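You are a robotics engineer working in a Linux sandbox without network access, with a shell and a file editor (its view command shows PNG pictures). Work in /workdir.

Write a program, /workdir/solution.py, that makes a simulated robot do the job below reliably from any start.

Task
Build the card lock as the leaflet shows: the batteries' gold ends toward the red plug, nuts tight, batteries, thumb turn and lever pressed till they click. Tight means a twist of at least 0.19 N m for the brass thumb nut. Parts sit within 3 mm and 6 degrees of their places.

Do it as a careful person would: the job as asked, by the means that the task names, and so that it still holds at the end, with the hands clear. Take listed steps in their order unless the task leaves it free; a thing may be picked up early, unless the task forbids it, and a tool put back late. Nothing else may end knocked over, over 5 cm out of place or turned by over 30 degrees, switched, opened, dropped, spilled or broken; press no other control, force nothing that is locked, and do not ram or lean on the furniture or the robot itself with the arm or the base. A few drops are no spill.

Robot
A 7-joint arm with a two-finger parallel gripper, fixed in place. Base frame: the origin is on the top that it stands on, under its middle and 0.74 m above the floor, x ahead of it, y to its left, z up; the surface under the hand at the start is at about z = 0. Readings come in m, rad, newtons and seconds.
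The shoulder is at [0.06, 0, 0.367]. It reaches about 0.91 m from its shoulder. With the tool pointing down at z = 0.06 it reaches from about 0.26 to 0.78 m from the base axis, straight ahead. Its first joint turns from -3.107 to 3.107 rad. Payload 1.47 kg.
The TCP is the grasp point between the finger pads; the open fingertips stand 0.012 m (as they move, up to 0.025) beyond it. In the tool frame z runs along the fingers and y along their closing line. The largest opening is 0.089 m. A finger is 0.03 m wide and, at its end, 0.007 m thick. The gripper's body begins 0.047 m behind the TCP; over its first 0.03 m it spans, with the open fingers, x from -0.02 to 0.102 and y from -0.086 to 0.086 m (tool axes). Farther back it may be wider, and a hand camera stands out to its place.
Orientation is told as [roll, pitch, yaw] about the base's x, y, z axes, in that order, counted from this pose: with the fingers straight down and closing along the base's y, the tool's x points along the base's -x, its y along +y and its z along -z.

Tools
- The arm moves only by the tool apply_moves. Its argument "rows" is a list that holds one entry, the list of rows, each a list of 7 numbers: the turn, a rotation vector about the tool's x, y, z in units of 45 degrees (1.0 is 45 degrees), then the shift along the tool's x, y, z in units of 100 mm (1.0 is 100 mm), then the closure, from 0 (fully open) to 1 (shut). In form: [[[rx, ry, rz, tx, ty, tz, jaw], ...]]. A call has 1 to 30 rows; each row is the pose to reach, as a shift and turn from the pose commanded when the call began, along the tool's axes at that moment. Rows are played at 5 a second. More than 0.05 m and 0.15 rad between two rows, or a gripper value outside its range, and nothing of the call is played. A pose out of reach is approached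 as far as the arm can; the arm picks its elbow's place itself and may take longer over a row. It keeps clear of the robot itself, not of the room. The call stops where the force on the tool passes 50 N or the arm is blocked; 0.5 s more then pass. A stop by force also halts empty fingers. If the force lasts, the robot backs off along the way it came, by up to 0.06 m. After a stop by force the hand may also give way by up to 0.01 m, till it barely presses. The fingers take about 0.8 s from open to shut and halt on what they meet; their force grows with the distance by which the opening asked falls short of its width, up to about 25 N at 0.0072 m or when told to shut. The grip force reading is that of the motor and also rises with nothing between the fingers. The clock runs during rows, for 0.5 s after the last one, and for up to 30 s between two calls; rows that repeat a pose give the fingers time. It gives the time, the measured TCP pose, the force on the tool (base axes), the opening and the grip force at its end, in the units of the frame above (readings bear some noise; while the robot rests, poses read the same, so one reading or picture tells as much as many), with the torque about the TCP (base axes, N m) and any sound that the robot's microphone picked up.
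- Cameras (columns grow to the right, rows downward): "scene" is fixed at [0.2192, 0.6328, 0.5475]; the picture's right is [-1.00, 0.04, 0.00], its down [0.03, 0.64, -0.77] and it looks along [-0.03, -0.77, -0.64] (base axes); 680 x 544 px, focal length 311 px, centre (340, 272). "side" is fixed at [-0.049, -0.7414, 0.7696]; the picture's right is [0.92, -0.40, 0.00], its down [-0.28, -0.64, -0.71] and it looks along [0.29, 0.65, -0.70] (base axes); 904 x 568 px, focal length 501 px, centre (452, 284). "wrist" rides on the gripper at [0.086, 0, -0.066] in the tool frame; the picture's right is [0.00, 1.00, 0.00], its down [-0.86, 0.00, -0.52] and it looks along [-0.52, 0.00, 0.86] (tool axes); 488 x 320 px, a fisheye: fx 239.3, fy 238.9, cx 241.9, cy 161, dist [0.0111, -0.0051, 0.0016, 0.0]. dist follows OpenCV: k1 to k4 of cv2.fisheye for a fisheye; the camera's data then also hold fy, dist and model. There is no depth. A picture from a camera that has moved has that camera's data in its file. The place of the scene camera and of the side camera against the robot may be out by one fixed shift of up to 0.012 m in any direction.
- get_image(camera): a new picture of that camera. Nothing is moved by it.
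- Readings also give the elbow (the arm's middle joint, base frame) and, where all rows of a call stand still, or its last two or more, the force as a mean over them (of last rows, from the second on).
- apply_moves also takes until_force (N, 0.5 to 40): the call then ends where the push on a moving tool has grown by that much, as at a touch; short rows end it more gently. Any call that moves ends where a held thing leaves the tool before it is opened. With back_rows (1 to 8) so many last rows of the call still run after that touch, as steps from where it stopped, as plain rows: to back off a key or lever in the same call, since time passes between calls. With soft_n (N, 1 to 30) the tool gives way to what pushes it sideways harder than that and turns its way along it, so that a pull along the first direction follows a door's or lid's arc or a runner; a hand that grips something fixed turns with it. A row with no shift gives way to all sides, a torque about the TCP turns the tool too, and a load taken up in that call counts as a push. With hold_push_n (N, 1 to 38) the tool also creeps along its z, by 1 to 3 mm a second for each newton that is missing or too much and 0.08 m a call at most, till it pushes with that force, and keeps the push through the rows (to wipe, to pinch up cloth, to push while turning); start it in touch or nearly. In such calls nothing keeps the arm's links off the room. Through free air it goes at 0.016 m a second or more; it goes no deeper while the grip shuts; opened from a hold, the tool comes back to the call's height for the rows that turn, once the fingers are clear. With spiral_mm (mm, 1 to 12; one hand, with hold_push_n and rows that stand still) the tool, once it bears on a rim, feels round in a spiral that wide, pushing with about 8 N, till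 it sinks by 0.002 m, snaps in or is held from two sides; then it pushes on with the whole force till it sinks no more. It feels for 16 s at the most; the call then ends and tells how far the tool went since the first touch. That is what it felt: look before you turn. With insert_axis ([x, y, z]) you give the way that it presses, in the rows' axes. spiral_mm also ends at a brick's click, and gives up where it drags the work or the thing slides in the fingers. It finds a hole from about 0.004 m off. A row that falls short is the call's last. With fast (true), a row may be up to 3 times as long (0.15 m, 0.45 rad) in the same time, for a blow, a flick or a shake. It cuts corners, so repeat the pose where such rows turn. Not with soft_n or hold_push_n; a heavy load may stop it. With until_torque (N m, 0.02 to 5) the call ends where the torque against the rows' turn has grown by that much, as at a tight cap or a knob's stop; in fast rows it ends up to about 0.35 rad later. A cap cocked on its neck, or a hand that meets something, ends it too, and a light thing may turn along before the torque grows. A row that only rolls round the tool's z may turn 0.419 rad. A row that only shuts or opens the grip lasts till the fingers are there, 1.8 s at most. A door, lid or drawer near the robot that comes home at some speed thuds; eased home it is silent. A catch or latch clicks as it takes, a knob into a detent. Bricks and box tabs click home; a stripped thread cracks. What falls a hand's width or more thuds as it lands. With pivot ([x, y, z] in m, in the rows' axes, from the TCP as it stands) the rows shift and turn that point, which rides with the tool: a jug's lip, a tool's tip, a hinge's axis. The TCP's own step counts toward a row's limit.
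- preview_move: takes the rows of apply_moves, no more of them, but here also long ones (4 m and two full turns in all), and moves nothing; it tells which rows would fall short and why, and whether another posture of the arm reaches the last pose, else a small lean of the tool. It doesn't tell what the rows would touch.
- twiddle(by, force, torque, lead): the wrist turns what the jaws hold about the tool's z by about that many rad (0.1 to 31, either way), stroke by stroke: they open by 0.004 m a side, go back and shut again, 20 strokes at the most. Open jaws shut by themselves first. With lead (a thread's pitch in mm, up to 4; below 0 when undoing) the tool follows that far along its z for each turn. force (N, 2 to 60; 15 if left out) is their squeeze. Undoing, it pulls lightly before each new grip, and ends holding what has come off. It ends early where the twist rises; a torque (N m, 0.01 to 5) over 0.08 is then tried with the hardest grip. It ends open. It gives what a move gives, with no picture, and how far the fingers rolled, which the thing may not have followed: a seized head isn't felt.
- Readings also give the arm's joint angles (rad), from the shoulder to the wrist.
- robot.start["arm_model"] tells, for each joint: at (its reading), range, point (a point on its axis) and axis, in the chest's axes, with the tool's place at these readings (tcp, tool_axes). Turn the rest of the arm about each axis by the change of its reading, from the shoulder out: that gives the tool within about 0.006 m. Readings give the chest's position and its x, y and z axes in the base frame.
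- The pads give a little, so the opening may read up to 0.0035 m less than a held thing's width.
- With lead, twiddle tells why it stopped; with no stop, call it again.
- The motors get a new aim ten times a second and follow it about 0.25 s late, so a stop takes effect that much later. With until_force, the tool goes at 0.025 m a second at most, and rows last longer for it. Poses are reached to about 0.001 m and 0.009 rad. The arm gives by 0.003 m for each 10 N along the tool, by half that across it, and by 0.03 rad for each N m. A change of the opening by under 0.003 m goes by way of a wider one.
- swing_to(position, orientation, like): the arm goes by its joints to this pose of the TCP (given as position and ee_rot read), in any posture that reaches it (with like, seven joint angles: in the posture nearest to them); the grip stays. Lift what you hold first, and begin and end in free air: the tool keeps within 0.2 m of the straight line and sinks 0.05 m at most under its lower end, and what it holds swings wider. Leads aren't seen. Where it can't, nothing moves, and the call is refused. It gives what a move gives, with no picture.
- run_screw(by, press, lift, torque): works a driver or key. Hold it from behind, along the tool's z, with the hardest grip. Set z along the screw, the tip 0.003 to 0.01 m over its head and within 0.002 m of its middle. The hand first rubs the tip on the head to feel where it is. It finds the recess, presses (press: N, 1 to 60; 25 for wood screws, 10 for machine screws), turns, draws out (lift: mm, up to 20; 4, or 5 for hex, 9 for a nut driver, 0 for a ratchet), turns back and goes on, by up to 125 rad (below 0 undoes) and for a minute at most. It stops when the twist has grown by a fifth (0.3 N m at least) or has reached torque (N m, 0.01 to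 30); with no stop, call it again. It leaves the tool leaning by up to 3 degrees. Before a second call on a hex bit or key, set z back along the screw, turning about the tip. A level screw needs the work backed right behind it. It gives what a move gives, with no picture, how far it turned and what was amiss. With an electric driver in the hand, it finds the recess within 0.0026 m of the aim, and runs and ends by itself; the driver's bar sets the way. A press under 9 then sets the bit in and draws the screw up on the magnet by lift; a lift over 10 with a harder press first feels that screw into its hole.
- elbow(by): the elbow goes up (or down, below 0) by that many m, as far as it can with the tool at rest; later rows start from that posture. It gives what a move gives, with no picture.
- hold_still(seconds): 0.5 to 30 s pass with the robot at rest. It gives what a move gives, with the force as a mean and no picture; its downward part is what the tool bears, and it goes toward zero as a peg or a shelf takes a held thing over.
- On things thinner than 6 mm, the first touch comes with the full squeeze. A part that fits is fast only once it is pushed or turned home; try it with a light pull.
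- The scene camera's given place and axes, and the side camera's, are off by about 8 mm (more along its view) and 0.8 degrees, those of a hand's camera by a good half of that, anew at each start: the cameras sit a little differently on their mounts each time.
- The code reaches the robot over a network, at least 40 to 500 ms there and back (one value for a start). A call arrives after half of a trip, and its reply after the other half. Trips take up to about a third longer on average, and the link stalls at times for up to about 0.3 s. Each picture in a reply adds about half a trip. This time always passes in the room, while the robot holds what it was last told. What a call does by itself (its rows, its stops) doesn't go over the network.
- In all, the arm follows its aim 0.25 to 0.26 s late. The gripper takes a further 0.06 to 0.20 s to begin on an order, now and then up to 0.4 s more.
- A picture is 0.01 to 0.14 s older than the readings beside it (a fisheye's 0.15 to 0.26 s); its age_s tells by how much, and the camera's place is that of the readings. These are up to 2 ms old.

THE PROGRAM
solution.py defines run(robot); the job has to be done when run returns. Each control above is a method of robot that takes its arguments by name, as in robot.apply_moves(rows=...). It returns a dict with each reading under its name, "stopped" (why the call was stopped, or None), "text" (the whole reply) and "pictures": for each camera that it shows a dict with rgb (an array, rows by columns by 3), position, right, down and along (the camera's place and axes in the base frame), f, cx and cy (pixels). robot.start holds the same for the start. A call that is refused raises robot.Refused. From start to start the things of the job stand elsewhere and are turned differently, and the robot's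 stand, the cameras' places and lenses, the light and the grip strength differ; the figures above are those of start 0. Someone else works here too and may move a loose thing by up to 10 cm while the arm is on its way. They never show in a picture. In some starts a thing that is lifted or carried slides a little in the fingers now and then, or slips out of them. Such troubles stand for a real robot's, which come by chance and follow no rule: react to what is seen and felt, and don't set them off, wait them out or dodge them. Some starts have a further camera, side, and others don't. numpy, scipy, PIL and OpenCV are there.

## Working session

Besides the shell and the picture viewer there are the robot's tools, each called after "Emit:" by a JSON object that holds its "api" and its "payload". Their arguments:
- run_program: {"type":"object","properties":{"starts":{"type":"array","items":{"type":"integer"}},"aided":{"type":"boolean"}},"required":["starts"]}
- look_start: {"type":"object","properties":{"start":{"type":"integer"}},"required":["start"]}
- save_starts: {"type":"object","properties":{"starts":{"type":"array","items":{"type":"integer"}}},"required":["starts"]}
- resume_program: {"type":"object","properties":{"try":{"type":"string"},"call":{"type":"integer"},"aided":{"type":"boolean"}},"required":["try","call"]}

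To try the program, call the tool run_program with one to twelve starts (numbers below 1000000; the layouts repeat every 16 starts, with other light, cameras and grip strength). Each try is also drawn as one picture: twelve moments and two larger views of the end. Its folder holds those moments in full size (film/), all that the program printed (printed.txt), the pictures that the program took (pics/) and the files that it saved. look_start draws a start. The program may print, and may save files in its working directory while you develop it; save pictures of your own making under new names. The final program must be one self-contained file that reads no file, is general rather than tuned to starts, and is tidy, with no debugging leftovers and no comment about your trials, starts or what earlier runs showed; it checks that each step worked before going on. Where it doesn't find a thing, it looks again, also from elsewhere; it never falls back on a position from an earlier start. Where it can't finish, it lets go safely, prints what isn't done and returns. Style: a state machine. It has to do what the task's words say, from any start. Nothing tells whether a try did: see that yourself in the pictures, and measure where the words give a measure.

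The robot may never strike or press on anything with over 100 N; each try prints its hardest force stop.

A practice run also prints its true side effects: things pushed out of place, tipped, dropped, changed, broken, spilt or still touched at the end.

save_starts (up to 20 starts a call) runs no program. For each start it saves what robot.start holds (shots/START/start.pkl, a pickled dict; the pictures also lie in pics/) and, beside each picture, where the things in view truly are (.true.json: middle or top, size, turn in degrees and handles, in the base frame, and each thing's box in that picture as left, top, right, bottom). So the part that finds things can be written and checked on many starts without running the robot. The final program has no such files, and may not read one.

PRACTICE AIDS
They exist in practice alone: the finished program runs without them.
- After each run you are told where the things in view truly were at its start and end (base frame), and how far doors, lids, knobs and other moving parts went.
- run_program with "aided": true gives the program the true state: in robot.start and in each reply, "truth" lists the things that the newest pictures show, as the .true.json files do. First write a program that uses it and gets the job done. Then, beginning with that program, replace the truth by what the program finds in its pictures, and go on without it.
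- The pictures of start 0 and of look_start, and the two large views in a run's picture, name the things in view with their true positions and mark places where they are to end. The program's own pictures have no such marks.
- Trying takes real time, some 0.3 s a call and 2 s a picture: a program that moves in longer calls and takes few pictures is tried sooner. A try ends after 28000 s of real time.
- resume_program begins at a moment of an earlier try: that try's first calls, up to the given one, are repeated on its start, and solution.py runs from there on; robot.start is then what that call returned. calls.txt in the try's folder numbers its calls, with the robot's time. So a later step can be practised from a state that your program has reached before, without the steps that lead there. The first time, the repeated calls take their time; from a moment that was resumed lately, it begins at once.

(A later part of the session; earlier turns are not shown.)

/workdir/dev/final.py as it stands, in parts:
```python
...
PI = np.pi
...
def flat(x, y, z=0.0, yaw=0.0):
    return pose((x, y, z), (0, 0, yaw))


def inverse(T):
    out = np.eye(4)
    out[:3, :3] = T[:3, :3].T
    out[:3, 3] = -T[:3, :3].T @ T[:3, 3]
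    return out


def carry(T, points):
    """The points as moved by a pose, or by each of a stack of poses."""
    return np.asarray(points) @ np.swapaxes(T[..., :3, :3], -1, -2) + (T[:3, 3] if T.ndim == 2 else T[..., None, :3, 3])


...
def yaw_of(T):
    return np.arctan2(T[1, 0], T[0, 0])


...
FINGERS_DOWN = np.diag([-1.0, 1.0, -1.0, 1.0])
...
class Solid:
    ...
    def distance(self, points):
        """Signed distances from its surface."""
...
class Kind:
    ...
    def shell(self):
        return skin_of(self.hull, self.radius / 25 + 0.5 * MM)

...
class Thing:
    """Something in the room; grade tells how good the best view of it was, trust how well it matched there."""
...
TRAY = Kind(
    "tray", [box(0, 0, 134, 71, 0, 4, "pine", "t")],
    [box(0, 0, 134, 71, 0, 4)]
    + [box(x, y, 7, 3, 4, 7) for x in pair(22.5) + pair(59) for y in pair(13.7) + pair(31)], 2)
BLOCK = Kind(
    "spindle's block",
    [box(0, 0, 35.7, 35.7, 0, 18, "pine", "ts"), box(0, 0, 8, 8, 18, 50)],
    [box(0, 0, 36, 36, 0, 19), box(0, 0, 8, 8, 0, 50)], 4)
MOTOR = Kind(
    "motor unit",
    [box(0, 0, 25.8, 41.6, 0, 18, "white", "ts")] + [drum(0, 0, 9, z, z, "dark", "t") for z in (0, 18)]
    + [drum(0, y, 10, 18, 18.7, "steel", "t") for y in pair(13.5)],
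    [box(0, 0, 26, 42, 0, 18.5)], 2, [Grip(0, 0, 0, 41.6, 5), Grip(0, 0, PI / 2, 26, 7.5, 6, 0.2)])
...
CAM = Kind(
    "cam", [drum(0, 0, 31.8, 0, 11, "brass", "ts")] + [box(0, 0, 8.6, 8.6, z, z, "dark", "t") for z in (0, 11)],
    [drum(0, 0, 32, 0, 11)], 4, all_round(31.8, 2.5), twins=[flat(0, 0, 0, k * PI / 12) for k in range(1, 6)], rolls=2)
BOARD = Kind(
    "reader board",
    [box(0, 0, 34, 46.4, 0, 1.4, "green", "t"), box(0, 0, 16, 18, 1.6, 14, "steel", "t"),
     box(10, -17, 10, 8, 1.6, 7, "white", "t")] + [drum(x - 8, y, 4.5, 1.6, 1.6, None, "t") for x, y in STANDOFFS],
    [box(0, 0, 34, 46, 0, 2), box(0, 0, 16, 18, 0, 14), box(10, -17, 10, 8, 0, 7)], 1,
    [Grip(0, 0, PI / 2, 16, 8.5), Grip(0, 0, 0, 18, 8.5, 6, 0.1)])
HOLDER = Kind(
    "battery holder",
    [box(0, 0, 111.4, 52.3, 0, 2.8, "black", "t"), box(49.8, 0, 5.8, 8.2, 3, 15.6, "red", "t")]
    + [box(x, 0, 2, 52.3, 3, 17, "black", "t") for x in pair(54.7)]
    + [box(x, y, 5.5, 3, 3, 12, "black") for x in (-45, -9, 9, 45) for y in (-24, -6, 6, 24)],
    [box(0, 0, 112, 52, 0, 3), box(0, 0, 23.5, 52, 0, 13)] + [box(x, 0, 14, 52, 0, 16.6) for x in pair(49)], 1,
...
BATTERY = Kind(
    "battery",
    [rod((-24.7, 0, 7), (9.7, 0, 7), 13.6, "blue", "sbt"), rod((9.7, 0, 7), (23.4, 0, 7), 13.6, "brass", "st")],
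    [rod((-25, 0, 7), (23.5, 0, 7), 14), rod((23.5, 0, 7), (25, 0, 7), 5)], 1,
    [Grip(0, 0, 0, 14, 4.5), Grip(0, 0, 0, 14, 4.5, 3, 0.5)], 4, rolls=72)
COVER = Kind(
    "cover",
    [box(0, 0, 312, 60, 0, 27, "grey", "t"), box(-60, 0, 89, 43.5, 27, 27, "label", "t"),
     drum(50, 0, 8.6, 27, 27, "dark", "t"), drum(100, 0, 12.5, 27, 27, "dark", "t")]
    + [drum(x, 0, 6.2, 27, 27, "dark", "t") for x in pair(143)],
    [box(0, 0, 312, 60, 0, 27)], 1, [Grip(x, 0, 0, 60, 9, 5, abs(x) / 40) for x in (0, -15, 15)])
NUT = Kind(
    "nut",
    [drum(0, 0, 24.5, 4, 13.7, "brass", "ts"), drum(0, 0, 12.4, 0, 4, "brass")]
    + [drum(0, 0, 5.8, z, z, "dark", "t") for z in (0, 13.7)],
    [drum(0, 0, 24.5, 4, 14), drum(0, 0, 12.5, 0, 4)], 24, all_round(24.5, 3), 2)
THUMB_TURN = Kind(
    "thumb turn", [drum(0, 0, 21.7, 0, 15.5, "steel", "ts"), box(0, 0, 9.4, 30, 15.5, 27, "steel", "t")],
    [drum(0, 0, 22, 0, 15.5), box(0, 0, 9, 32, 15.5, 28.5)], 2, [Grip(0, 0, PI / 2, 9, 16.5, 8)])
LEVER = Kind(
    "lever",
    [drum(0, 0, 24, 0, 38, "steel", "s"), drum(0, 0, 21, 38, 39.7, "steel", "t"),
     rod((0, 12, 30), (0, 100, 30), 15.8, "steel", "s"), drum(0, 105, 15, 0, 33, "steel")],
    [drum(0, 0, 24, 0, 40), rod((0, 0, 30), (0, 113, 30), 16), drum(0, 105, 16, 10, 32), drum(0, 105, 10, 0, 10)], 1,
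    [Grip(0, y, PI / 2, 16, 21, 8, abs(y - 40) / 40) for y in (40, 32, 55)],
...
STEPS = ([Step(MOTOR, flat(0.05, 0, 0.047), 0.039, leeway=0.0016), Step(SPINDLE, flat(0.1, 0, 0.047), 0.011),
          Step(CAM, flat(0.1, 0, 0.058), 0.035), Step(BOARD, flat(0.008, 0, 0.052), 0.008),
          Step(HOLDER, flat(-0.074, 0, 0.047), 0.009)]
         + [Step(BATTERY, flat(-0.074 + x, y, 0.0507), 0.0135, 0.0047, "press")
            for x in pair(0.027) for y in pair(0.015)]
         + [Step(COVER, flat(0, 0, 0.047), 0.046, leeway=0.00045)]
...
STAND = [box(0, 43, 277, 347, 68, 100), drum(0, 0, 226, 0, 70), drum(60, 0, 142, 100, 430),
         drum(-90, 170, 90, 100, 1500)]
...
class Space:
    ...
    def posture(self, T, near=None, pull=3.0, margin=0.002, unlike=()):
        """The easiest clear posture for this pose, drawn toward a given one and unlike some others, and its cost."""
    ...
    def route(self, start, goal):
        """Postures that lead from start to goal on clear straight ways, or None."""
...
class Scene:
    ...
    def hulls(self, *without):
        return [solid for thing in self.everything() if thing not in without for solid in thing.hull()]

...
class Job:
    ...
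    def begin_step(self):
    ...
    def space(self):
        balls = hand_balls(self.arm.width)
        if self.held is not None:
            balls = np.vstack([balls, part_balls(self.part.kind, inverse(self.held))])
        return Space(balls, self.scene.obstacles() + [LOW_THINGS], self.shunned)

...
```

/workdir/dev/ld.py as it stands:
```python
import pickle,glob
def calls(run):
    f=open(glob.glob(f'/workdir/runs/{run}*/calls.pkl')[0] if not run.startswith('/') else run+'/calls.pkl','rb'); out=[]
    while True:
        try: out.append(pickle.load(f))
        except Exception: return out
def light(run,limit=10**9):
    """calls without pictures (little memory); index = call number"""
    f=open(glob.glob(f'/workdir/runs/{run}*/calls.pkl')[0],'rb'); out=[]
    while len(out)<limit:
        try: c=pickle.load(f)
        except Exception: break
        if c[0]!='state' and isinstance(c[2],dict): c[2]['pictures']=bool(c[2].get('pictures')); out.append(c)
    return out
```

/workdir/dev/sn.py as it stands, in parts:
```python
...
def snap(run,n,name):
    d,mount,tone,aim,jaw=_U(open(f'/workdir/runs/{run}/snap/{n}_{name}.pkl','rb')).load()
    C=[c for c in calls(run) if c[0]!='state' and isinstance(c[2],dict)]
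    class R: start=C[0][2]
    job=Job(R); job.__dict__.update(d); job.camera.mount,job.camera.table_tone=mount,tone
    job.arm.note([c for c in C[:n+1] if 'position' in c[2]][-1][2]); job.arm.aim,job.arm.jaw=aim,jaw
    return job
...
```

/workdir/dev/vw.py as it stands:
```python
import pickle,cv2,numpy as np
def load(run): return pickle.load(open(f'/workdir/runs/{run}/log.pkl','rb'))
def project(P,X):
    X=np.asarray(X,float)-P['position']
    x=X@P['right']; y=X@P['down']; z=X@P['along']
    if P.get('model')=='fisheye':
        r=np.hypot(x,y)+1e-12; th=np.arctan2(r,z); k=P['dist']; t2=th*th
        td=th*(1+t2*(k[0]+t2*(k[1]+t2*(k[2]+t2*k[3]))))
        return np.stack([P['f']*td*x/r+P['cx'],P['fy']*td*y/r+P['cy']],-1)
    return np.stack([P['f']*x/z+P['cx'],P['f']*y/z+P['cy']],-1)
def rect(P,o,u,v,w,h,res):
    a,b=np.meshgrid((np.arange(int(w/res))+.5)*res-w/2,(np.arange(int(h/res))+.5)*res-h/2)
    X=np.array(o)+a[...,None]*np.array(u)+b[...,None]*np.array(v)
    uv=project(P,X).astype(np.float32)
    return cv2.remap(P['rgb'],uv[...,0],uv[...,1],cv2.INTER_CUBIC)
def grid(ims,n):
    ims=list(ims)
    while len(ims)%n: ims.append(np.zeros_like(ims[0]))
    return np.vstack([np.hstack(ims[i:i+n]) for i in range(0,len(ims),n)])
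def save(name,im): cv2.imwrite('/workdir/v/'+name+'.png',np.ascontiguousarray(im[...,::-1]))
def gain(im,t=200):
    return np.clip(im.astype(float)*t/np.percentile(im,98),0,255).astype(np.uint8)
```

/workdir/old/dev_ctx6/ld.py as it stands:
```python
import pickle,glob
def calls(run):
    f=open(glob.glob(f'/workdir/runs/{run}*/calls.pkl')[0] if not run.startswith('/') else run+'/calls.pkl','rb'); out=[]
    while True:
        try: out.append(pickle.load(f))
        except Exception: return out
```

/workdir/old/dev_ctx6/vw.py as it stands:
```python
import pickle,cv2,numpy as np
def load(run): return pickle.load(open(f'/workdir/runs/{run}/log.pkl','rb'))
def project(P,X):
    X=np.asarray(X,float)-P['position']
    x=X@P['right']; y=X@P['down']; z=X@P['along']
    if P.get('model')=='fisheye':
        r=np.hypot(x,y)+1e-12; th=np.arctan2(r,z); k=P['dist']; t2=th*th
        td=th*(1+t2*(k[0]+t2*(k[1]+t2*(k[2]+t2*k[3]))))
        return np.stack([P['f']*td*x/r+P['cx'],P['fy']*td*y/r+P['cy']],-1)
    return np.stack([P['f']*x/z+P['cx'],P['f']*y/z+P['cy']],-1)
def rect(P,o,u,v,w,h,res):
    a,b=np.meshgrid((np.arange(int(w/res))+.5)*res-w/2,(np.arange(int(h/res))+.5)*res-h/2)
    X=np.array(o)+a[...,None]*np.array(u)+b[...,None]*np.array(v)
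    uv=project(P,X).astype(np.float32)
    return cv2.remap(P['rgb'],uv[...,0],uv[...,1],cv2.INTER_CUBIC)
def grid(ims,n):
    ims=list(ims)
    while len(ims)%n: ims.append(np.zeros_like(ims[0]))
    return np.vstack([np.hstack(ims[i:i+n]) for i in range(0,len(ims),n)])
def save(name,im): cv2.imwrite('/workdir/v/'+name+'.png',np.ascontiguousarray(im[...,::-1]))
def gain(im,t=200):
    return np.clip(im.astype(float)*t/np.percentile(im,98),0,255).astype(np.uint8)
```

```bash
cd /workdir/dev; cat sn.py; ls ../runs/039_start160/snap | grep choose | sort -n | head -3; cat > t114.py <<'E'
exec(open('/workdir/dev/sn.py').read())
import sys,glob
np.set_printoptions(precision=0,suppress=True,linewidth=200)
n=min(int(f.split('/')[-1].split('_')[0]) for f in glob.glob('/workdir/runs/039_start160/snap/*_choose.pkl'))
job=snap('039_start160',n,'choose'); sc=job.scene; B0=sc.base.T.copy()
fixed=[(t.kind,inverse(B0)@t.T) for t in sc.things if t.kind in(TRAY,BLOCK,COVER)]; leaf=inverse(B0)@sc.leaflet.T
tab=carry(inverse(B0),np.c_[sc.table,np.zeros(len(sc.table))]); q0=job.arm.q.copy()
KINDS=(BATTERY,NUT,HOLDER,MOTOR,CAM,BOARD,THUMB_TURN,LEVER)
def make(seed,mode):
    rng=np.random.default_rng(seed); kind=KINDS[seed%8]
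    while True:
        B=flat(rng.choice((.226,.276,.276)),rng.choice((-.25,-.2,-.15,-.1,-.05,.15)),0,-PI/2)
        if rng.random()<.2: B=flat(0,0,0,rng.choice((-PI/4,PI/4)))@flat(.276,rng.choice((-.05,.05,.15)),0,-PI/2)
        r=rng.uniform(.16,.215) if mode=='near' else rng.uniform(.72,.8); az=rng.uniform(-1.7,1.2)
        T=flat(r*np.cos(az),r*np.sin(az),0,rng.uniform(-PI,PI))@flat(0,-.0505*(kind is LEVER))
        L=inverse(B)@T
        if not(-.2<L[1,3]<.28 and abs(L[0,3])<.55): continue
        sc.base.T=B; sc.leaflet.T=B@leaf; sc.table=carry(B,tab)[:,:2].astype(np.float32)
        sc.things=[Thing(k,B@X,5,1.6) for k,X in fixed]; sc.fitted=[]
        pts=carry(T,kind.shell.points)
        if min(s.distance(pts).min() for s in sc.hulls())<.008: continue
        if STAND[0].distance(pts*(1,1,0)+(0,0,.08)).min()<-.006: continue
        th=Thing(kind,T,5,1.6); sc.things.append(th); job.todo=[next(s for s in STEPS if s.kind is kind)]; job.begin_step(); job.arm.q=q0
        return th
if __name__=='__main__':
  mode=sys.argv[1]
  for seed in range(int(sys.argv[2]),int(sys.argv[3])):
    th=make(seed,mode); t=time.process_time(); res='NONE'
    for name in('exact','rough','shove'):
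        plans=list(itertools.islice(getattr(job,name+'_plans')(th),60))
        if plans:
            p=min(plans,key=lambda p:p.cost); job.arm.width=p.grasp.opening
            home=job.space().posture(flat(.3,0,.25,PI)@FINGERS_DOWN)[0]
            res=f'{name} n{len(plans)} c{p.cost:.1f} route {job.space().route(home,p.entry) is not None}'; break
    print(mode,seed,th.kind.name,'base',sc.base.T[:2,3]*1e3,round(np.degrees(yaw_of(sc.base.T))),'at',th.T[:2,3]*1e3,round(np.degrees(yaw_of(th.T))),res,round(time.process_time()-t),flush=True)
E
timeout 200 python3 t114.py near 0 3
```

```text
"""load the current solution modules + a snapshot"""
import pickle,glob,sys,time
src=''.join(open(f'/workdir/dev/{f}.py').read() for f in 'p0_head p1_shapes p1_parts p3_kin p2_view p2_fit p2_find p2_scene p2_stray p3_plan p4_arm p5_job'.split())
exec(src)
np.set_printoptions(precision=2,suppress=True,linewidth=200)
from ld import *
from vw import grid,save,gain
_G={k:v for k,v in globals().items() if isinstance(v,Kind) or (isinstance(v,type) and v.__module__==Job.__module__)}
_G.update({f'step{i}':s for i,s in enumerate(STEPS)})
class _U(pickle.Unpickler):
    def persistent_load(s,k): return _G[k]
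def snap(run,n,name):
    d,mount,tone,aim,jaw=_U(open(f'/workdir/runs/{run}/snap/{n}_{name}.pkl','rb')).load()
    C=[c for c in calls(run) if c[0]!='state' and isinstance(c[2],dict)]
    class R: start=C[0][2]
    job=Job(R); job.__dict__.update(d); job.camera.mount,job.camera.table_tone=mount,tone
    job.arm.note([c for c in C[:n+1] if 'position' in c[2]][-1][2]); job.arm.aim,job.arm.jaw=aim,jaw
    return job
def vec(T): return np.r_[T[:3,3],turn_of(T)]*1e3
46_choose.pkl
93_choose.pkl
126_choose.pkl
near 0 battery base [ 226. -250.] -90 at [195.  17.] -42 rough n60 c3.1 route True 12
near 1 nut base [ 276. -150.] -90 at [181. -19.] -170 rough n60 c2.7 route True 57
near 2 battery holder base [301. -89.] -135 at [178.  69.] -111 rough n60 c2.6 route True 8
```

```bash
cd /workdir/dev; (OMP_NUM_THREADS=1 OPENBLAS_NUM_THREADS=1 nohup nice python3 t114.py near 3 130 > mc_near.txt 2>&1; OMP_NUM_THREADS=1 OPENBLAS_NUM_THREADS=1 nice python3 t114.py far 0 48 > mc_far.txt 2>&1) > /dev/null 2>&1 & 
sleep 1; grep -c lift_off_seat ../solution.py
```

```text
2
```

Emit:
{"api": "run_program", "payload": {"starts": [212,213,214,215,216,217,218,219,220,221,222,226], "aided": true}}

```text
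start 212: the program ran to its end; ended at 1540 s after 794 calls; force stops 0; side effects: none; picture: runs/041_start212/film.png
truly, at the start (base frame, m): square spindle middle [0.236, -0.41, 0.027], turned -90.0 degrees; brass cam middle [0.083, -0.329, 0.006], turned -32.0 degrees; motor unit middle [0.232, -0.577, 0.009], turned -25.0 degrees; reader board middle [0.482, 0.227, 0.007], turned -174.0 degrees; battery holder middle [0.19, 0.06, 0.009], turned 64.0 degrees; lock cover middle [0.395, -0.167, 0.014], turned -93.0 degrees; blue battery middle [0.39, 0.021, 0.007], turned 1.0 degrees; blue battery middle [0.207, 0.225, 0.007], turned 110.0 degrees; blue battery middle [0.509, 0.105, 0.007], turned -132.0 degrees; blue battery middle [0.238, 0.381, 0.007], turned 14.0 degrees; brass thumb nut middle [0.514, 0.162, 0.007], turned -91.0 degrees; brass thumb nut middle [0.318, -0.444, 0.007], turned 51.0 degrees; thumb turn middle [0.104, -0.462, 0.014], turned -60.0 degrees; lever handle middle [0.416, -0.519, 0.02], turned 24.0 degrees
truly, at the end (base frame, m): square spindle middle [0.276, -0.25, 0.07], turned -90.0 degrees; brass cam middle [0.276, -0.25, 0.064], turned 0.0 degrees; motor unit middle [0.276, -0.201, 0.056], turned 90.0 degrees; reader board middle [0.276, -0.158, 0.059], turned -90.0 degrees; battery holder middle [0.276, -0.076, 0.056], turned -90.0 degrees; lock cover middle [0.276, -0.15, 0.06], turned -90.0 degrees; blue battery middle [0.261, -0.048, 0.058], turned -90.0 degrees; blue battery middle [0.261, -0.103, 0.058], turned -89.0 degrees; blue battery middle [0.291, -0.103, 0.058], turned -90.0 degrees; blue battery middle [0.291, -0.048, 0.058], turned -89.0 degrees; brass thumb nut middle [0.276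, -0.007, 0.081], turned -111.0 degrees; brass thumb nut middle [0.276, -0.293, 0.081], turned 23.0 degrees; thumb turn middle [0.276, -0.2, 0.088], turned -90.0 degrees; lever handle middle [0.326, -0.251, 0.094], turned -90.0 degrees; leaflet middle [0.584, -0.154, 0.133], turned -89.0 degrees
The lock is built.

start 213: the program ran to its end; ended at 2614 s after 2048 calls; force stops 0; side effects: none; picture: runs/041_start213/film.png
truly, at the start (base frame, m): square spindle middle [0.236, -0.36, 0.027], turned -90.0 degrees; brass cam middle [0.504, -0.398, 0.006], turned 23.0 degrees; motor unit middle [0.088, -0.524, 0.009], turned -66.0 degrees; reader board middle [0.507, 0.335, 0.007], turned 168.0 degrees; battery holder middle [0.238, 0.31, 0.009], turned 96.0 degrees; lock cover middle [0.407, -0.137, 0.014], turned 81.0 degrees; blue battery middle [0.243, 0.144, 0.007], turned -22.0 degrees; blue battery middle [0.151, 0.237, 0.007], turned 137.0 degrees; blue battery middle [0.465, 0.225, 0.007], turned -124.0 degrees; blue battery middle [0.162, -0.129, 0.007], turned 29.0 degrees; brass thumb nut middle [0.425, 0.096, 0.007], turned 128.0 degrees; brass thumb nut middle [0.348, -0.615, 0.007], turned -97.0 degrees; thumb turn middle [0.099, -0.261, 0.014], turned -66.0 degrees; lever handle middle [0.219, -0.444, 0.02], turned -74.0 degrees; leaflet middle [0.587, -0.069, 0.133], turned -90.0 degrees
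truly, at the end (base frame, m): square spindle middle [0.276, -0.2, 0.07], turned -88.0 degrees; brass cam middle [0.277, -0.2, 0.064], turned 2.0 degrees; motor unit middle [0.275, -0.151, 0.056], turned -90.0 degrees; reader board middle [0.276, -0.109, 0.059], turned -90.0 degrees; battery holder middle [0.276, -0.025, 0.056], turned -90.0 degrees; lock cover middle [0.407, -0.137, 0.014], turned 81.0 degrees; blue battery middle [0.291, 0.002, 0.058], turned -90.0 degrees; blue battery middle [0.261, -0.053, 0.058], turned -90.0 degrees; blue battery middle [0.261, 0.002, 0.058], turned -90.0 degrees; blue battery middle [0.087, -0.325, 0.007], turned 0.0 degrees; brass thumb nut middle [0.425, 0.096, 0.007], turned 128.0 degrees; brass thumb nut middle [0.348, -0.615, 0.007], turned -97.0 degrees; thumb turn middle [0.099, -0.261, 0.014], turned -66.0 degrees; lever handle middle [0.219, -0.444, 0.02], turned -74.0 degrees
Setback: the lock can't be viewed
Setback: the lock can't be viewed
Setback: the lock can't be viewed
Setback: the lock can't be viewed
Setback: the battery doesn't go on
Setback: the battery doesn't go on
Setback: the battery doesn't go on
Setback: the battery doesn't go on
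Setback: the battery doesn't go on
Setback: the battery doesn't go on
Setback: the battery doesn't go on
Setback: the battery doesn't go on
TIME CAP
Not done: battery not fitted, battery not fitted, cover not fitted, nut not fitted, nut not fitted, thumb turn not fitted, lever not fitted

start 214: the program ran to its end; ended at 1862 s after 937 calls; force stops 0; side effects: none; picture: runs/041_start214/film.png
truly, at the start (base frame, m): square spindle middle [0.236, -0.41, 0.027], turned -90.0 degrees; brass cam middle [0.312, -0.37, 0.006], turned -63.0 degrees; motor unit middle [0.298, -0.474, 0.009], turned 107.0 degrees; reader board middle [0.385, 0.348, 0.007], turned 52.0 degrees; battery holder middle [0.183, 0.053, 0.009], turned 81.0 degrees; lock cover middle [0.386, -0.16, 0.014], turned -94.0 degrees; blue battery middle [0.505, 0.046, 0.007], turned -5.0 degrees; blue battery middle [0.446, 0.144, 0.007], turned 76.0 degrees; blue battery middle [0.183, 0.288, 0.007], turned 74.0 degrees; blue battery middle [0.272, 0.218, 0.007], turned 20.0 degrees; brass thumb nut middle [0.479, 0.275, 0.007], turned 113.0 degrees; brass thumb nut middle [0.135, -0.246, 0.007], turned -100.0 degrees; thumb turn middle [0.437, -0.555, 0.014], turned -101.0 degrees; lever handle middle [0.065, -0.35, 0.02], turned 22.0 degrees; leaflet middle [0.578, -0.245, 0.133], turned -86.0 degrees
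truly, at the end (base frame, m): square spindle middle [0.276, -0.25, 0.07], turned -90.0 degrees; brass cam middle [0.276, -0.251, 0.064], turned -90.0 degrees; motor unit middle [0.276, -0.201, 0.056], turned 90.0 degrees; reader board middle [0.276, -0.158, 0.059], turned -90.0 degrees; battery holder middle [0.276, -0.076, 0.056], turned -90.0 degrees; lock cover middle [0.276, -0.15, 0.06], turned -90.0 degrees; blue battery middle [0.261, -0.104, 0.058], turned -90.0 degrees; blue battery middle [0.291, -0.104, 0.058], turned -90.0 degrees; blue battery middle [0.291, -0.049, 0.058], turned -90.0 degrees; brass thumb nut middle [0.276, -0.007, 0.081], turned 72.0 degrees; brass thumb nut middle [0.276, -0.293, 0.081], turned -110.0 degrees; thumb turn middle [0.276, -0.2, 0.088], turned -90.0 degrees; lever handle middle [0.326, -0.25, 0.094], turned -90.0 degrees; leaflet middle [0.578, -0.245, 0.133], turned -86.0 degrees
Setback: the part slipped out of the fingers
Setback: the part slipped out of the fingers
The lock is built.

start 215: the program ran to its end; ended at 2099 s after 1065 calls; force stops 0; side effects: none; picture: runs/041_start215/film.png
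truly, at the start (base frame, m): square spindle middle [0.236, -0.46, 0.027], turned -90.0 degrees; brass cam middle [0.294, -0.563, 0.006], turned 25.0 degrees; motor unit middle [0.162, -0.543, 0.009], turned -13.0 degrees; reader board middle [0.471, 0.183, 0.007], turned -163.0 degrees; battery holder middle [0.221, 0.315, 0.009], turned 97.0 degrees; lock cover middle [0.397, -0.238, 0.014], turned 95.0 degrees; blue battery middle [0.44, 0.112, 0.007], turned 158.0 degrees; blue battery middle [0.407, -0.036, 0.007], turned 130.0 degrees; blue battery middle [0.172, -0.006, 0.007], turned 58.0 degrees; blue battery middle [0.399, -0.006, 0.007], turned 1.0 degrees; brass thumb nut middle [0.533, 0.077, 0.007], turned 61.0 degrees; brass thumb nut middle [0.329, -0.665, 0.007], turned 18.0 degrees; thumb turn middle [0.127, -0.615, 0.014], turned 137.0 degrees; lever handle middle [0.115, -0.292, 0.02], turned 178.0 degrees; leaflet middle [0.572, -0.278, 0.133], turned -94.0 degrees
truly, at the end (base frame, m): square spindle middle [0.276, -0.3, 0.07], turned -91.0 degrees; brass cam middle [0.276, -0.3, 0.064], turned 89.0 degrees; motor unit middle [0.276, -0.25, 0.056], turned 91.0 degrees; reader board middle [0.277, -0.208, 0.059], turned -90.0 degrees; battery holder middle [0.276, -0.127, 0.056], turned -90.0 degrees; lock cover middle [0.276, -0.2, 0.06], turned -90.0 degrees; blue battery middle [0.261, -0.099, 0.058], turned -91.0 degrees; blue battery middle [0.291, -0.099, 0.058], turned -90.0 degrees; blue battery middle [0.291, -0.154, 0.058], turned -90.0 degrees; blue battery middle [0.261, -0.154, 0.058], turned -91.0 degrees; brass thumb nut middle [0.276, -0.057, 0.081], turned -20.0 degrees; brass thumb nut middle [0.276, -0.343, 0.081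], turned 3.0 degrees; thumb turn middle [0.276, -0.25, 0.088], turned 90.0 degrees; lever handle middle [0.326, -0.3, 0.094], turned -90.0 degrees; leaflet middle [0.572, -0.278, 0.133], turned -94.0 degrees
Setback: the part slipped out of the fingers
Setback: the part slipped out of the fingers
Setback: the part slipped out of the fingers
Setback: the part slipped out of the fingers
The lock is built.

start 216: the program ran to its end; ended at 1945 s after 977 calls; force stops 0; side effects: none; picture: runs/041_start216/film.png
truly, at the start (base frame, m): square spindle middle [0.236, -0.51, 0.027], turned -90.0 degrees; brass cam middle [0.32, -0.563, 0.006], turned -78.0 degrees; motor unit middle [0.098, -0.387, 0.009], turned 136.0 degrees; reader board middle [0.449, 0.047, 0.007], turned 145.0 degrees; battery holder middle [0.253, 0.074, 0.009], turned -72.0 degrees; lock cover middle [0.385, -0.311, 0.014], turned -85.0 degrees; blue battery middle [0.438, 0.241, 0.007], turned -74.0 degrees; blue battery middle [0.355, -0.098, 0.007], turned -86.0 degrees; blue battery middle [0.13, 0.258, 0.007], turned -13.0 degrees; blue battery middle [0.343, 0.235, 0.007], turned -180.0 degrees; brass thumb nut middle [0.354, 0.166, 0.007], turned -47.0 degrees; brass thumb nut middle [0.225, -0.65, 0.007], turned -106.0 degrees; thumb turn middle [0.423, -0.551, 0.014], turned 34.0 degrees; lever handle middle [0.407, -0.636, 0.02], turned 89.0 degrees; leaflet middle [0.589, -0.245, 0.133], turned -90.0 degrees
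truly, at the end (base frame, m): square spindle middle [0.276, -0.35, 0.07], turned -90.0 degrees; brass cam middle [0.276, -0.35, 0.064], turned -91.0 degrees; motor unit middle [0.276, -0.3, 0.056], turned 90.0 degrees; reader board middle [0.277, -0.258, 0.059], turned -90.0 degrees; battery holder middle [0.276, -0.176, 0.056], turned -90.0 degrees; lock cover middle [0.276, -0.25, 0.06], turned -90.0 degrees; blue battery middle [0.261, -0.149, 0.058], turned -90.0 degrees; blue battery middle [0.261, -0.203, 0.058], turned -90.0 degrees; blue battery middle [0.291, -0.149, 0.058], turned -90.0 degrees; brass thumb nut middle [0.276, -0.107, 0.081], turned -124.0 degrees; brass thumb nut middle [0.276, -0.393, 0.081], turned -126.0 degrees; thumb turn middle [0.276, -0.3, 0.088], turned 90.0 degrees; lever handle middle [0.326, -0.35, 0.094], turned -90.0 degrees; leaflet middle [0.589, -0.245, 0.133], turned -90.0 degrees
Setback: the spindle isn't on its seat
Setback: the part slipped out of the fingers
Setback: the part slipped out of the fingers
Setback: the part slipped out of the fingers
The lock is built.

start 217: the program ran to its end; ended at 1774 s after 801 calls; force stops 0; side effects: none; picture: runs/041_start217/film.png
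truly, at the start (base frame, m): square spindle middle [0.186, -0.41, 0.027], turned -90.0 degrees; brass cam middle [0.442, -0.449, 0.006], turned 93.0 degrees; motor unit middle [0.112, -0.643, 0.009], turned 83.0 degrees; reader board middle [0.215, 0.331, 0.007], turned -92.0 degrees; battery holder middle [0.179, 0.166, 0.009], turned 110.0 degrees; lock cover middle [0.358, -0.189, 0.014], turned -79.0 degrees; blue battery middle [0.394, 0.103, 0.007], turned -165.0 degrees; blue battery middle [0.385, 0.159, 0.007], turned -121.0 degrees; blue battery middle [0.326, 0.029, 0.007], turned -35.0 degrees; blue battery middle [0.308, 0.268, 0.007], turned 79.0 degrees; brass thumb nut middle [0.476, 0.101, 0.007], turned -169.0 degrees; brass thumb nut middle [0.342, -0.496, 0.007], turned -135.0 degrees; thumb turn middle [0.412, -0.511, 0.014], turned -73.0 degrees; lever handle middle [0.107, -0.546, 0.02], turned 78.0 degrees; leaflet middle [0.53, -0.15, 0.133], turned -90.0 degrees
truly, at the end (base frame, m): square spindle middle [0.226, -0.25, 0.07], turned -90.0 degrees; brass cam middle [0.226, -0.25, 0.064], turned 90.0 degrees; motor unit middle [0.226, -0.2, 0.056], turned 90.0 degrees; battery holder middle [0.226, -0.076, 0.056], turned -90.0 degrees; lock cover middle [0.226, -0.15, 0.06], turned -90.0 degrees; blue battery middle [0.211, -0.103, 0.058], turned -91.0 degrees; blue battery middle [0.241, -0.049, 0.058], turned -89.0 degrees; blue battery middle [0.241, -0.103, 0.058], turned -90.0 degrees; blue battery middle [0.211, -0.049, 0.058], turned -90.0 degrees; brass thumb nut middle [0.226, -0.293, 0.081], turned 58.0 degrees; brass thumb nut middle [0.226, -0.007, 0.081], turned 150.0 degrees; thumb turn middle [0.226, -0.2, 0.088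], turned -90.0 degrees; lever handle middle [0.276, -0.25, 0.094], turned -90.0 degrees; leaflet middle [0.53, -0.15, 0.133], turned -90.0 degrees
Setback: the lever isn't on its seat
The lock is built.

start 218: the program ran to its end; ended at 1465 s after 672 calls; force stops 0; side effects: none; picture: runs/041_start218/film.png
truly, at the start (base frame, m): square spindle middle [0.236, -0.41, 0.027], turned -90.0 degrees; brass cam middle [0.247, -0.572, 0.006], turned 95.0 degrees; motor unit middle [0.404, -0.529, 0.009], turned -42.0 degrees; reader board middle [0.21, 0.309, 0.007], turned 114.0 degrees; battery holder middle [0.163, 0.142, 0.009], turned -90.0 degrees; lock cover middle [0.413, -0.147, 0.014], turned 94.0 degrees; blue battery middle [0.343, 0.285, 0.007], turned -123.0 degrees; blue battery middle [0.215, 0.391, 0.007], turned 166.0 degrees; blue battery middle [0.399, 0.138, 0.01], turned -44.0 degrees; blue battery middle [0.447, 0.074, 0.007], turned 15.0 degrees; brass thumb nut middle [0.519, 0.1, 0.007], turned -104.0 degrees; brass thumb nut middle [0.376, -0.349, 0.007], turned -45.0 degrees; thumb turn middle [0.096, -0.261, 0.014], turned 2.0 degrees; lever handle middle [0.27, -0.488, 0.02], turned -60.0 degrees
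truly, at the end (base frame, m): square spindle middle [0.276, -0.25, 0.07], turned -90.0 degrees; brass cam middle [0.275, -0.25, 0.064], turned 90.0 degrees; motor unit middle [0.276, -0.2, 0.056], turned -90.0 degrees; reader board middle [0.277, -0.157, 0.059], turned -90.0 degrees; battery holder middle [0.276, -0.076, 0.056], turned -90.0 degrees; lock cover middle [0.276, -0.15, 0.06], turned -90.0 degrees; blue battery middle [0.261, -0.103, 0.058], turned -90.0 degrees; blue battery middle [0.261, -0.048, 0.058], turned -90.0 degrees; blue battery middle [0.291, -0.103, 0.058], turned -91.0 degrees; blue battery middle [0.291, -0.048, 0.058], turned -90.0 degrees; brass thumb nut middle [0.276, -0.293, 0.081], turned 168.0 degrees; brass thumb nut middle [0.276, -0.007, 0.081], turned 177.0 degrees; thumb turn middle [0.276, -0.2, 0.088], turned 90.0 degrees; lever handle middle [0.326, -0.25, 0.094], turned -90.0 degrees; leaflet middle [0.588, -0.178, 0.133], turned -88.0 degrees
The lock is built.

start 219: the program ran to its end; ended at 1647 s after 735 calls; force stops 0; side effects: none; picture: runs/041_start219/film.png
truly, at the start (base frame, m): square spindle middle [0.236, -0.11, 0.027], turned -90.0 degrees; brass cam middle [0.386, -0.004, 0.006], turned -147.0 degrees; motor unit middle [0.384, -0.242, 0.009], turned -32.0 degrees; reader board middle [0.216, 0.403, 0.007], turned 147.0 degrees; battery holder middle [0.194, 0.618, 0.009], turned -96.0 degrees; lock cover middle [0.384, 0.197, 0.014], turned -87.0 degrees; blue battery middle [0.281, 0.593, 0.007], turned -16.0 degrees; blue battery middle [0.467, 0.526, 0.007], turned 40.0 degrees; blue battery middle [0.574, 0.34, 0.007], turned 108.0 degrees; blue battery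 middle [0.354, 0.499, 0.011], turned 121.0 degrees; brass thumb nut middle [0.04, 0.494, 0.007], turned -4.0 degrees; brass thumb nut middle [0.175, -0.027, 0.007], turned -66.0 degrees; thumb turn middle [0.345, -0.1, 0.014], turned 18.0 degrees; lever handle middle [0.502, -0.218, 0.02], turned -101.0 degrees
truly, at the end (base frame, m): square spindle middle [0.276, 0.05, 0.07], turned -90.0 degrees; brass cam middle [0.276, 0.049, 0.064], turned 180.0 degrees; motor unit middle [0.276, 0.101, 0.056], turned 90.0 degrees; reader board middle [0.277, 0.142, 0.059], turned -90.0 degrees; battery holder middle [0.276, 0.225, 0.056], turned -90.0 degrees; lock cover middle [0.276, 0.15, 0.06], turned -90.0 degrees; blue battery middle [0.261, 0.252, 0.058], turned -90.0 degrees; blue battery middle [0.291, 0.252, 0.058], turned -90.0 degrees; blue battery middle [0.291, 0.197, 0.058], turned -90.0 degrees; blue battery middle [0.261, 0.197, 0.058], turned -89.0 degrees; brass thumb nut middle [0.276, 0.293, 0.081], turned -74.0 degrees; brass thumb nut middle [0.276, 0.007, 0.081], turned -65.0 degrees; thumb turn middle [0.276, 0.1, 0.088], turned 90.0 degrees; lever handle middle [0.327, 0.05, 0.094], turned -90.0 degrees; leaflet middle [0.548, 0.066, 0.133], turned -89.0 degrees
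Setback: no way to the nut
Setback: no way to the nut
The lock is built.

start 220: the program ran to its end; ended at 2018 s after 879 calls; force stops 0; side effects: none; picture: runs/041_start220/film.png
truly, at the start (base frame, m): square spindle middle [0.018, -0.315, 0.027], turned -135.0 degrees; brass cam middle [-0.211, -0.364, 0.006], turned -88.0 degrees; motor unit middle [0.143, -0.446, 0.009], turned 103.0 degrees; reader board middle [0.338, 0.185, 0.007], turned -89.0 degrees; battery holder middle [0.407, 0.037, 0.009], turned 7.0 degrees; lock cover middle [0.272, -0.275, 0.014], turned 42.0 degrees; blue battery middle [0.603, -0.103, 0.007], turned -164.0 degrees; blue battery middle [0.547, -0.055, 0.007], turned -152.0 degrees; blue battery middle [0.68, -0.081, 0.007], turned 119.0 degrees; blue battery middle [0.593, 0.107, 0.007], turned -8.0 degrees; brass thumb nut middle [0.498, 0.1, 0.007], turned 135.0 degrees; brass thumb nut middle [-0.006, -0.169, 0.007], turned -115.0 degrees; thumb turn middle [0.036, -0.443, 0.014], turned -84.0 degrees; lever handle middle [0.067, -0.578, 0.02], turned 10.0 degrees
truly, at the end (base frame, m): square spindle middle [0.16, -0.23, 0.07], turned -133.0 degrees; brass cam middle [0.16, -0.23, 0.064], turned -43.0 degrees; motor unit middle [0.195, -0.196, 0.056], turned 45.0 degrees; reader board middle [0.224, -0.166, 0.059], turned -135.0 degrees; battery holder middle [0.283, -0.107, 0.056], turned -135.0 degrees; lock cover middle [0.23, -0.16, 0.06], turned -135.0 degrees; blue battery middle [0.254, -0.116, 0.058], turned -135.0 degrees; blue battery middle [0.292, -0.077, 0.058], turned -136.0 degrees; blue battery middle [0.313, -0.099, 0.058], turned -135.0 degrees; blue battery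 middle [0.275, -0.137, 0.058], turned -135.0 degrees; brass thumb nut middle [0.332, -0.059, 0.081], turned 92.0 degrees; brass thumb nut middle [0.129, -0.261, 0.081], turned -101.0 degrees; thumb turn middle [0.195, -0.195, 0.088], turned -135.0 degrees; lever handle middle [0.195, -0.266, 0.094], turned -135.0 degrees; leaflet middle [0.443, -0.349, 0.133], turned -131.0 degrees
Setback: the part slipped out of the fingers
The lock is built.

start 221: the program ran to its end; ended at 1366 s after 635 calls; force stops 0; side effects: none; picture: runs/041_start221/film.png
truly, at the start (base frame, m): square spindle middle [0.089, -0.245, 0.027], turned -135.0 degrees; brass cam middle [0.15, -0.281, 0.006], turned -145.0 degrees; motor unit middle [0.063, -0.411, 0.009], turned 117.0 degrees; reader board middle [0.486, 0.257, 0.007], turned 31.0 degrees; battery holder middle [0.469, 0.128, 0.009], turned 88.0 degrees; lock cover middle [0.322, -0.227, 0.014], turned -138.0 degrees; blue battery middle [0.785, 0.144, 0.007], turned 144.0 degrees; blue battery middle [0.647, 0.207, 0.007], turned -50.0 degrees; blue battery middle [0.68, 0.074, 0.007], turned 179.0 degrees; blue battery middle [0.255, 0.118, 0.007], turned -134.0 degrees; brass thumb nut middle [0.663, 0.139, 0.007], turned -35.0 degrees; brass thumb nut middle [-0.003, -0.424, 0.007], turned -32.0 degrees; thumb turn middle [0.169, -0.389, 0.014], turned -47.0 degrees; lever handle middle [0.035, -0.273, 0.02], turned 24.0 degrees; leaflet middle [0.507, -0.267, 0.133], turned -135.0 degrees
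truly, at the end (base frame, m): square spindle middle [0.231, -0.16, 0.07], turned -136.0 degrees; brass cam middle [0.231, -0.16, 0.064], turned -138.0 degrees; motor unit middle [0.266, -0.124, 0.056], turned -135.0 degrees; reader board middle [0.296, -0.095, 0.059], turned -135.0 degrees; battery holder middle [0.354, -0.036, 0.056], turned -135.0 degrees; lock cover middle [0.301, -0.089, 0.06], turned -135.0 degrees; blue battery middle [0.345, -0.066, 0.058], turned -135.0 degrees; blue battery middle [0.384, -0.028, 0.058], turned -135.0 degrees; blue battery middle [0.362, -0.006, 0.058], turned -135.0 degrees; blue battery middle [0.324, -0.045, 0.058], turned -135.0 degrees; brass thumb nut middle [0.402, 0.012, 0.081], turned -79.0 degrees; brass thumb nut middle [0.2, -0.19, 0.081], turned -21.0 degrees; thumb turn middle [0.265, -0.124, 0.088], turned 45.0 degrees; lever handle middle [0.266, -0.195, 0.094], turned -135.0 degrees; leaflet middle [0.507, -0.267, 0.133], turned -135.0 degrees
The lock is built.

start 222: the program ran to its end; ended at 1566 s after 753 calls; force stops 0; side effects: none; picture: runs/041_start222/film.png
truly, at the start (base frame, m): square spindle middle [0.236, -0.11, 0.027], turned -90.0 degrees; brass cam middle [0.529, -0.101, 0.006], turned 48.0 degrees; motor unit middle [0.17, -0.082, 0.009], turned -134.0 degrees; reader board middle [0.354, 0.573, 0.007], turned 87.0 degrees; battery holder middle [0.154, 0.456, 0.009], turned -62.0 degrees; lock cover middle [0.378, 0.179, 0.014], turned -92.0 degrees; blue battery middle [0.464, 0.266, 0.007], turned -112.0 degrees; blue battery middle [0.489, 0.493, 0.007], turned 57.0 degrees; blue battery middle [0.157, 0.361, 0.007], turned -153.0 degrees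; blue battery middle [0.212, 0.57, 0.007], turned -132.0 degrees; brass thumb nut middle [0.106, 0.56, 0.007], turned -45.0 degrees; brass thumb nut middle [0.314, -0.35, 0.007], turned 169.0 degrees; thumb turn middle [0.187, -0.27, 0.014], turned -106.0 degrees; lever handle middle [0.391, -0.156, 0.02], turned -143.0 degrees
truly, at the end (base frame, m): square spindle middle [0.276, 0.05, 0.07], turned -90.0 degrees; brass cam middle [0.276, 0.05, 0.064], turned 90.0 degrees; motor unit middle [0.276, 0.1, 0.056], turned -90.0 degrees; reader board middle [0.276, 0.142, 0.059], turned -90.0 degrees; battery holder middle [0.276, 0.224, 0.056], turned -90.0 degrees; lock cover middle [0.276, 0.15, 0.06], turned -90.0 degrees; blue battery middle [0.261, 0.252, 0.058], turned -90.0 degrees; blue battery middle [0.291, 0.197, 0.058], turned -90.0 degrees; blue battery middle [0.261, 0.197, 0.058], turned -89.0 degrees; blue battery middle [0.291, 0.252, 0.058], turned -90.0 degrees; brass thumb nut middle [0.276, 0.007, 0.081], turned -173.0 degrees; brass thumb nut middle [0.276, 0.293, 0.081], turned -96.0 degrees; thumb turn middle [0.276, 0.1, 0.088], turned -90.0 degrees; lever handle middle [0.327, 0.05, 0.094], turned -90.0 degrees; leaflet middle [0.593, 0.157, 0.133], turned -91.0 degrees
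Setback: the part slipped out of the fingers
The lock is built.

start 226: the program ran to its end; ended at 1991 s after 847 calls; force stops 0; side effects: none; picture: runs/041_start226/film.png
truly, at the start (base frame, m): square spindle middle [0.186, -0.46, 0.027], turned -90.0 degrees; brass cam middle [0.168, -0.547, 0.006], turned 172.0 degrees; motor unit middle [0.104, -0.462, 0.009], turned 103.0 degrees; reader board middle [0.069, 0.245, 0.007], turned 142.0 degrees; battery holder middle [0.179, 0.079, 0.009], turned -92.0 degrees; lock cover middle [0.383, -0.198, 0.014], turned -92.0 degrees; blue battery middle [0.226, 0.112, 0.007], turned 125.0 degrees; blue battery middle [0.372, 0.003, 0.007], turned -157.0 degrees; blue battery middle [0.151, -0.058, 0.007], turned -126.0 degrees; blue battery middle [0.436, 0.107, 0.007], turned -61.0 degrees; brass thumb nut middle [0.222, 0.257, 0.007], turned -37.0 degrees; brass thumb nut middle [0.363, -0.5, 0.007], turned -143.0 degrees; thumb turn middle [0.133, -0.361, 0.014], turned 74.0 degrees; lever handle middle [0.47, -0.57, 0.02], turned -100.0 degrees; leaflet middle [0.538, -0.215, 0.133], turned -90.0 degrees
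truly, at the end (base frame, m): square spindle middle [0.226, -0.3, 0.07], turned -90.0 degrees; brass cam middle [0.226, -0.3, 0.064], turned -180.0 degrees; motor unit middle [0.226, -0.251, 0.056], turned 90.0 degrees; battery holder middle [0.226, -0.127, 0.056], turned -90.0 degrees; lock cover middle [0.226, -0.2, 0.06], turned -90.0 degrees; blue battery middle [0.211, -0.154, 0.058], turned -90.0 degrees; blue battery middle [0.211, -0.099, 0.058], turned -90.0 degrees; blue battery middle [0.241, -0.099, 0.058], turned -90.0 degrees; brass thumb nut middle [0.226, -0.057, 0.081], turned 112.0 degrees; brass thumb nut middle [0.226, -0.343, 0.081], turned 174.0 degrees; thumb turn middle [0.225, -0.25, 0.088], turned 90.0 degrees; lever handle middle [0.276, -0.3, 0.094], turned -90.0 degrees; leaflet middle [0.538, -0.215, 0.133], turned -90.0 degrees
Setback: a pose was out of reach
The lock is built.
```

```bash
cd /workdir; grep -n "SETBACK" runs/041_start213/log.txt | head -6; n=$(grep -n "SETBACK" runs/041_start213/log.txt | head -1 | cut -d: -f1); sed -n "$((n-22)),$((n+60))p" runs/041_start213/log.txt | cut -c1-210
```

```text
199:  SETBACK the lock can't be viewed
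214:  SETBACK the lock can't be viewed
229:  SETBACK the lock can't be viewed
244:  SETBACK the lock can't be viewed
409:  SETBACK the battery doesn't go on
534:  SETBACK the battery doesn't go on
    found [0d v1624 e153 c1.03 d-0.30] [-425. -116.    7.] n 3 next [90d v159 e-18 c0.32 d0.00] TRUE (0, array([ 0.4, -0.5, -0. ]))
#364 choose battery t584 r750
#366 approach battery t591 r754
#374 take battery t600 r766
#377 bring battery t604 r769
#386 bring battery t627 r804
#387 align battery t628 r805
    inhand [ 0.1  0.4 -0.7] tilt 1
#389 lower battery t629 r807
#391 insert battery t631 r810
    #392 t634 z83.8 F[-0. -0. -2.] w13.7 d[-0.3 -0.4  3.8] r[-2.  2.  3.] TOUCH 
#392 release battery t634 r813
    #393 t635 z83.8 F[-0.  0.  1.] w22.1 d[-0.4 -0.3  3.8] r[-2.  2.  3.]  
    #394 t637 z83.8 F[ 0. -0. -0.] w22.1  
    #395 t640 z135.1 F[1. 1. 0.] w22.1  
#395 press battery t640 r817
    #396 t641 z135.0 F[-1.  0. -0.] w0.1  
    #397 t643 z113.7 F[-0.  0.  0.] w0.1  
    #398 t647 z93.6 F[-0. -1.  1.] w0.1 TOUCH 
    #399 t650 z88.8 F[-1.  1.  1.] w0.1 TOUCH {'heard': 'snap'}
    #400 t652 z133.3 F[-1. -0. -0.] w0.1  
#400 verify battery t652 r826
  SETBACK the lock can't be viewed
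#406 recover battery t691 r1106
#406 begin_hunt battery t691 r1106
#417 hunt battery t703 r1121
#417 inspect battery t703 r1121
    found [3d v3416 e143 c0.88 d0.00] [-48. -15.  59.] n 6 next [90d v1319 e20 c0.51 d0.00] TRUE (18, array([0.3, 0.3, 1.4]))
#427 regrip battery t721 r1155
    #428 t728 z167.9 F[ 1. -0. -0.] w22.3  
    #429 t734 z107.1 F[-1. -0. -0.] w22.3  
    #430 t736 z268.2 F[-0. -0. -0.] w22.3  
    #431 t737 z107.7 F[0. 0. 0.] w22.3  
#431 press battery t737 r1175
    #432 t738 z107.6 F[ 1. -0. -0.] w0.0  
    #433 t740 z135.2 F[ 0. -1.  1.] w0.0  
#433 verify battery t740 r1177
  SETBACK the lock can't be viewed
#439 recover battery t780 r1358
#439 begin_hunt battery t780 r1358
#450 hunt battery t791 r1375
#450 inspect battery t791 r1375
    found [2d v3568 e141 c0.89 d0.00] [-48. -15.  59.] n 6 next [90d v1220 e33 c0.52 d0.00] TRUE (18, array([0.3, 0.1, 1. ]))
#460 regrip battery t809 r1407
    #461 t816 z167.8 F[-0.  0.  0.] w21.7  
    #462 t821 z107.4 F[ 1. -0.  0.] w21.7  
    #463 t823 z267.6 F[-1.  0. -0.] w21.7  
    #464 t825 z107.6 F[-0. -0.  0.] w21.7  
#464 press battery t825 r1425
    #465 t826 z107.6 F[ 0.  1. -1.] w0.0  
    #466 t828 z134.8 F[-1. -1.  0.] w0.0  
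#466 verify battery t828 r1427
  SETBACK the lock can't be viewed
#472 recover battery t867 r1602
#472 begin_hunt battery t867 r1602
#483 hunt battery t878 r1618
#483 inspect battery t878 r1618
    found [4d v3163 e135 c0.85 d0.00] [-48. -15.  59.] n 6 next [90d v1222 e49 c0.56 d0.00] TRUE (18, array([0.4, 0.3, 1.4]))
#493 regrip battery t896 r1647
    #494 t903 z168.0 F[ 0. -0. -0.] w22.0  
    #495 t908 z106.2 F[ 0.  0. -0.] w22.0  
    #496 t910 z267.9 F[0. 0. 0.] w22.0  
    #497 t912 z107.4 F[ 1. -0.  0.] w22.0  
#497 press battery t912 r1664
    #498 t913 z107.4 F[ 1.  0. -1.] w0.4  
    #499 t915 z134.5 F[-1. -0.  1.] w0.4  
#499 verify battery t915 r1666
  SETBACK the lock can't be viewed
#505 recover battery t954 r1798
#505 begin_hunt battery t954 r1798
#516 hunt battery t966 r1813
#519 hunt battery t969 r1818
#522 hunt battery t972 r1821
#525 hunt battery t975 r1826
#528 hunt battery t978 r1831
#531 hunt battery t981 r1835
#534 hunt battery t986 r1840
#537 hunt battery t991 r1846
#541 hunt battery t997 r1852
#544 hunt battery t1000 r1856
#548 hunt battery t1005 r1862
#551 hunt battery t1008 r1867
#554 hunt battery t1012 r1870
```

```bash
cd /workdir/dev; wc -l mc_near.txt mc_far.txt; awk '{for(i=1;i<=NF;i++) if($i~/^(exact|rough|shove|NONE)$/) r=$i; c[$1" "r]++} END{for(k in c) print k,c[k]}' mc_near.txt mc_far.txt; grep -h "NONE\|shove\|False" mc_near.txt mc_far.txt
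```

```text
  127 mc_near.txt
   48 mc_far.txt
  175 total
near rough 115
far exact 25
far rough 23
near exact 12
```

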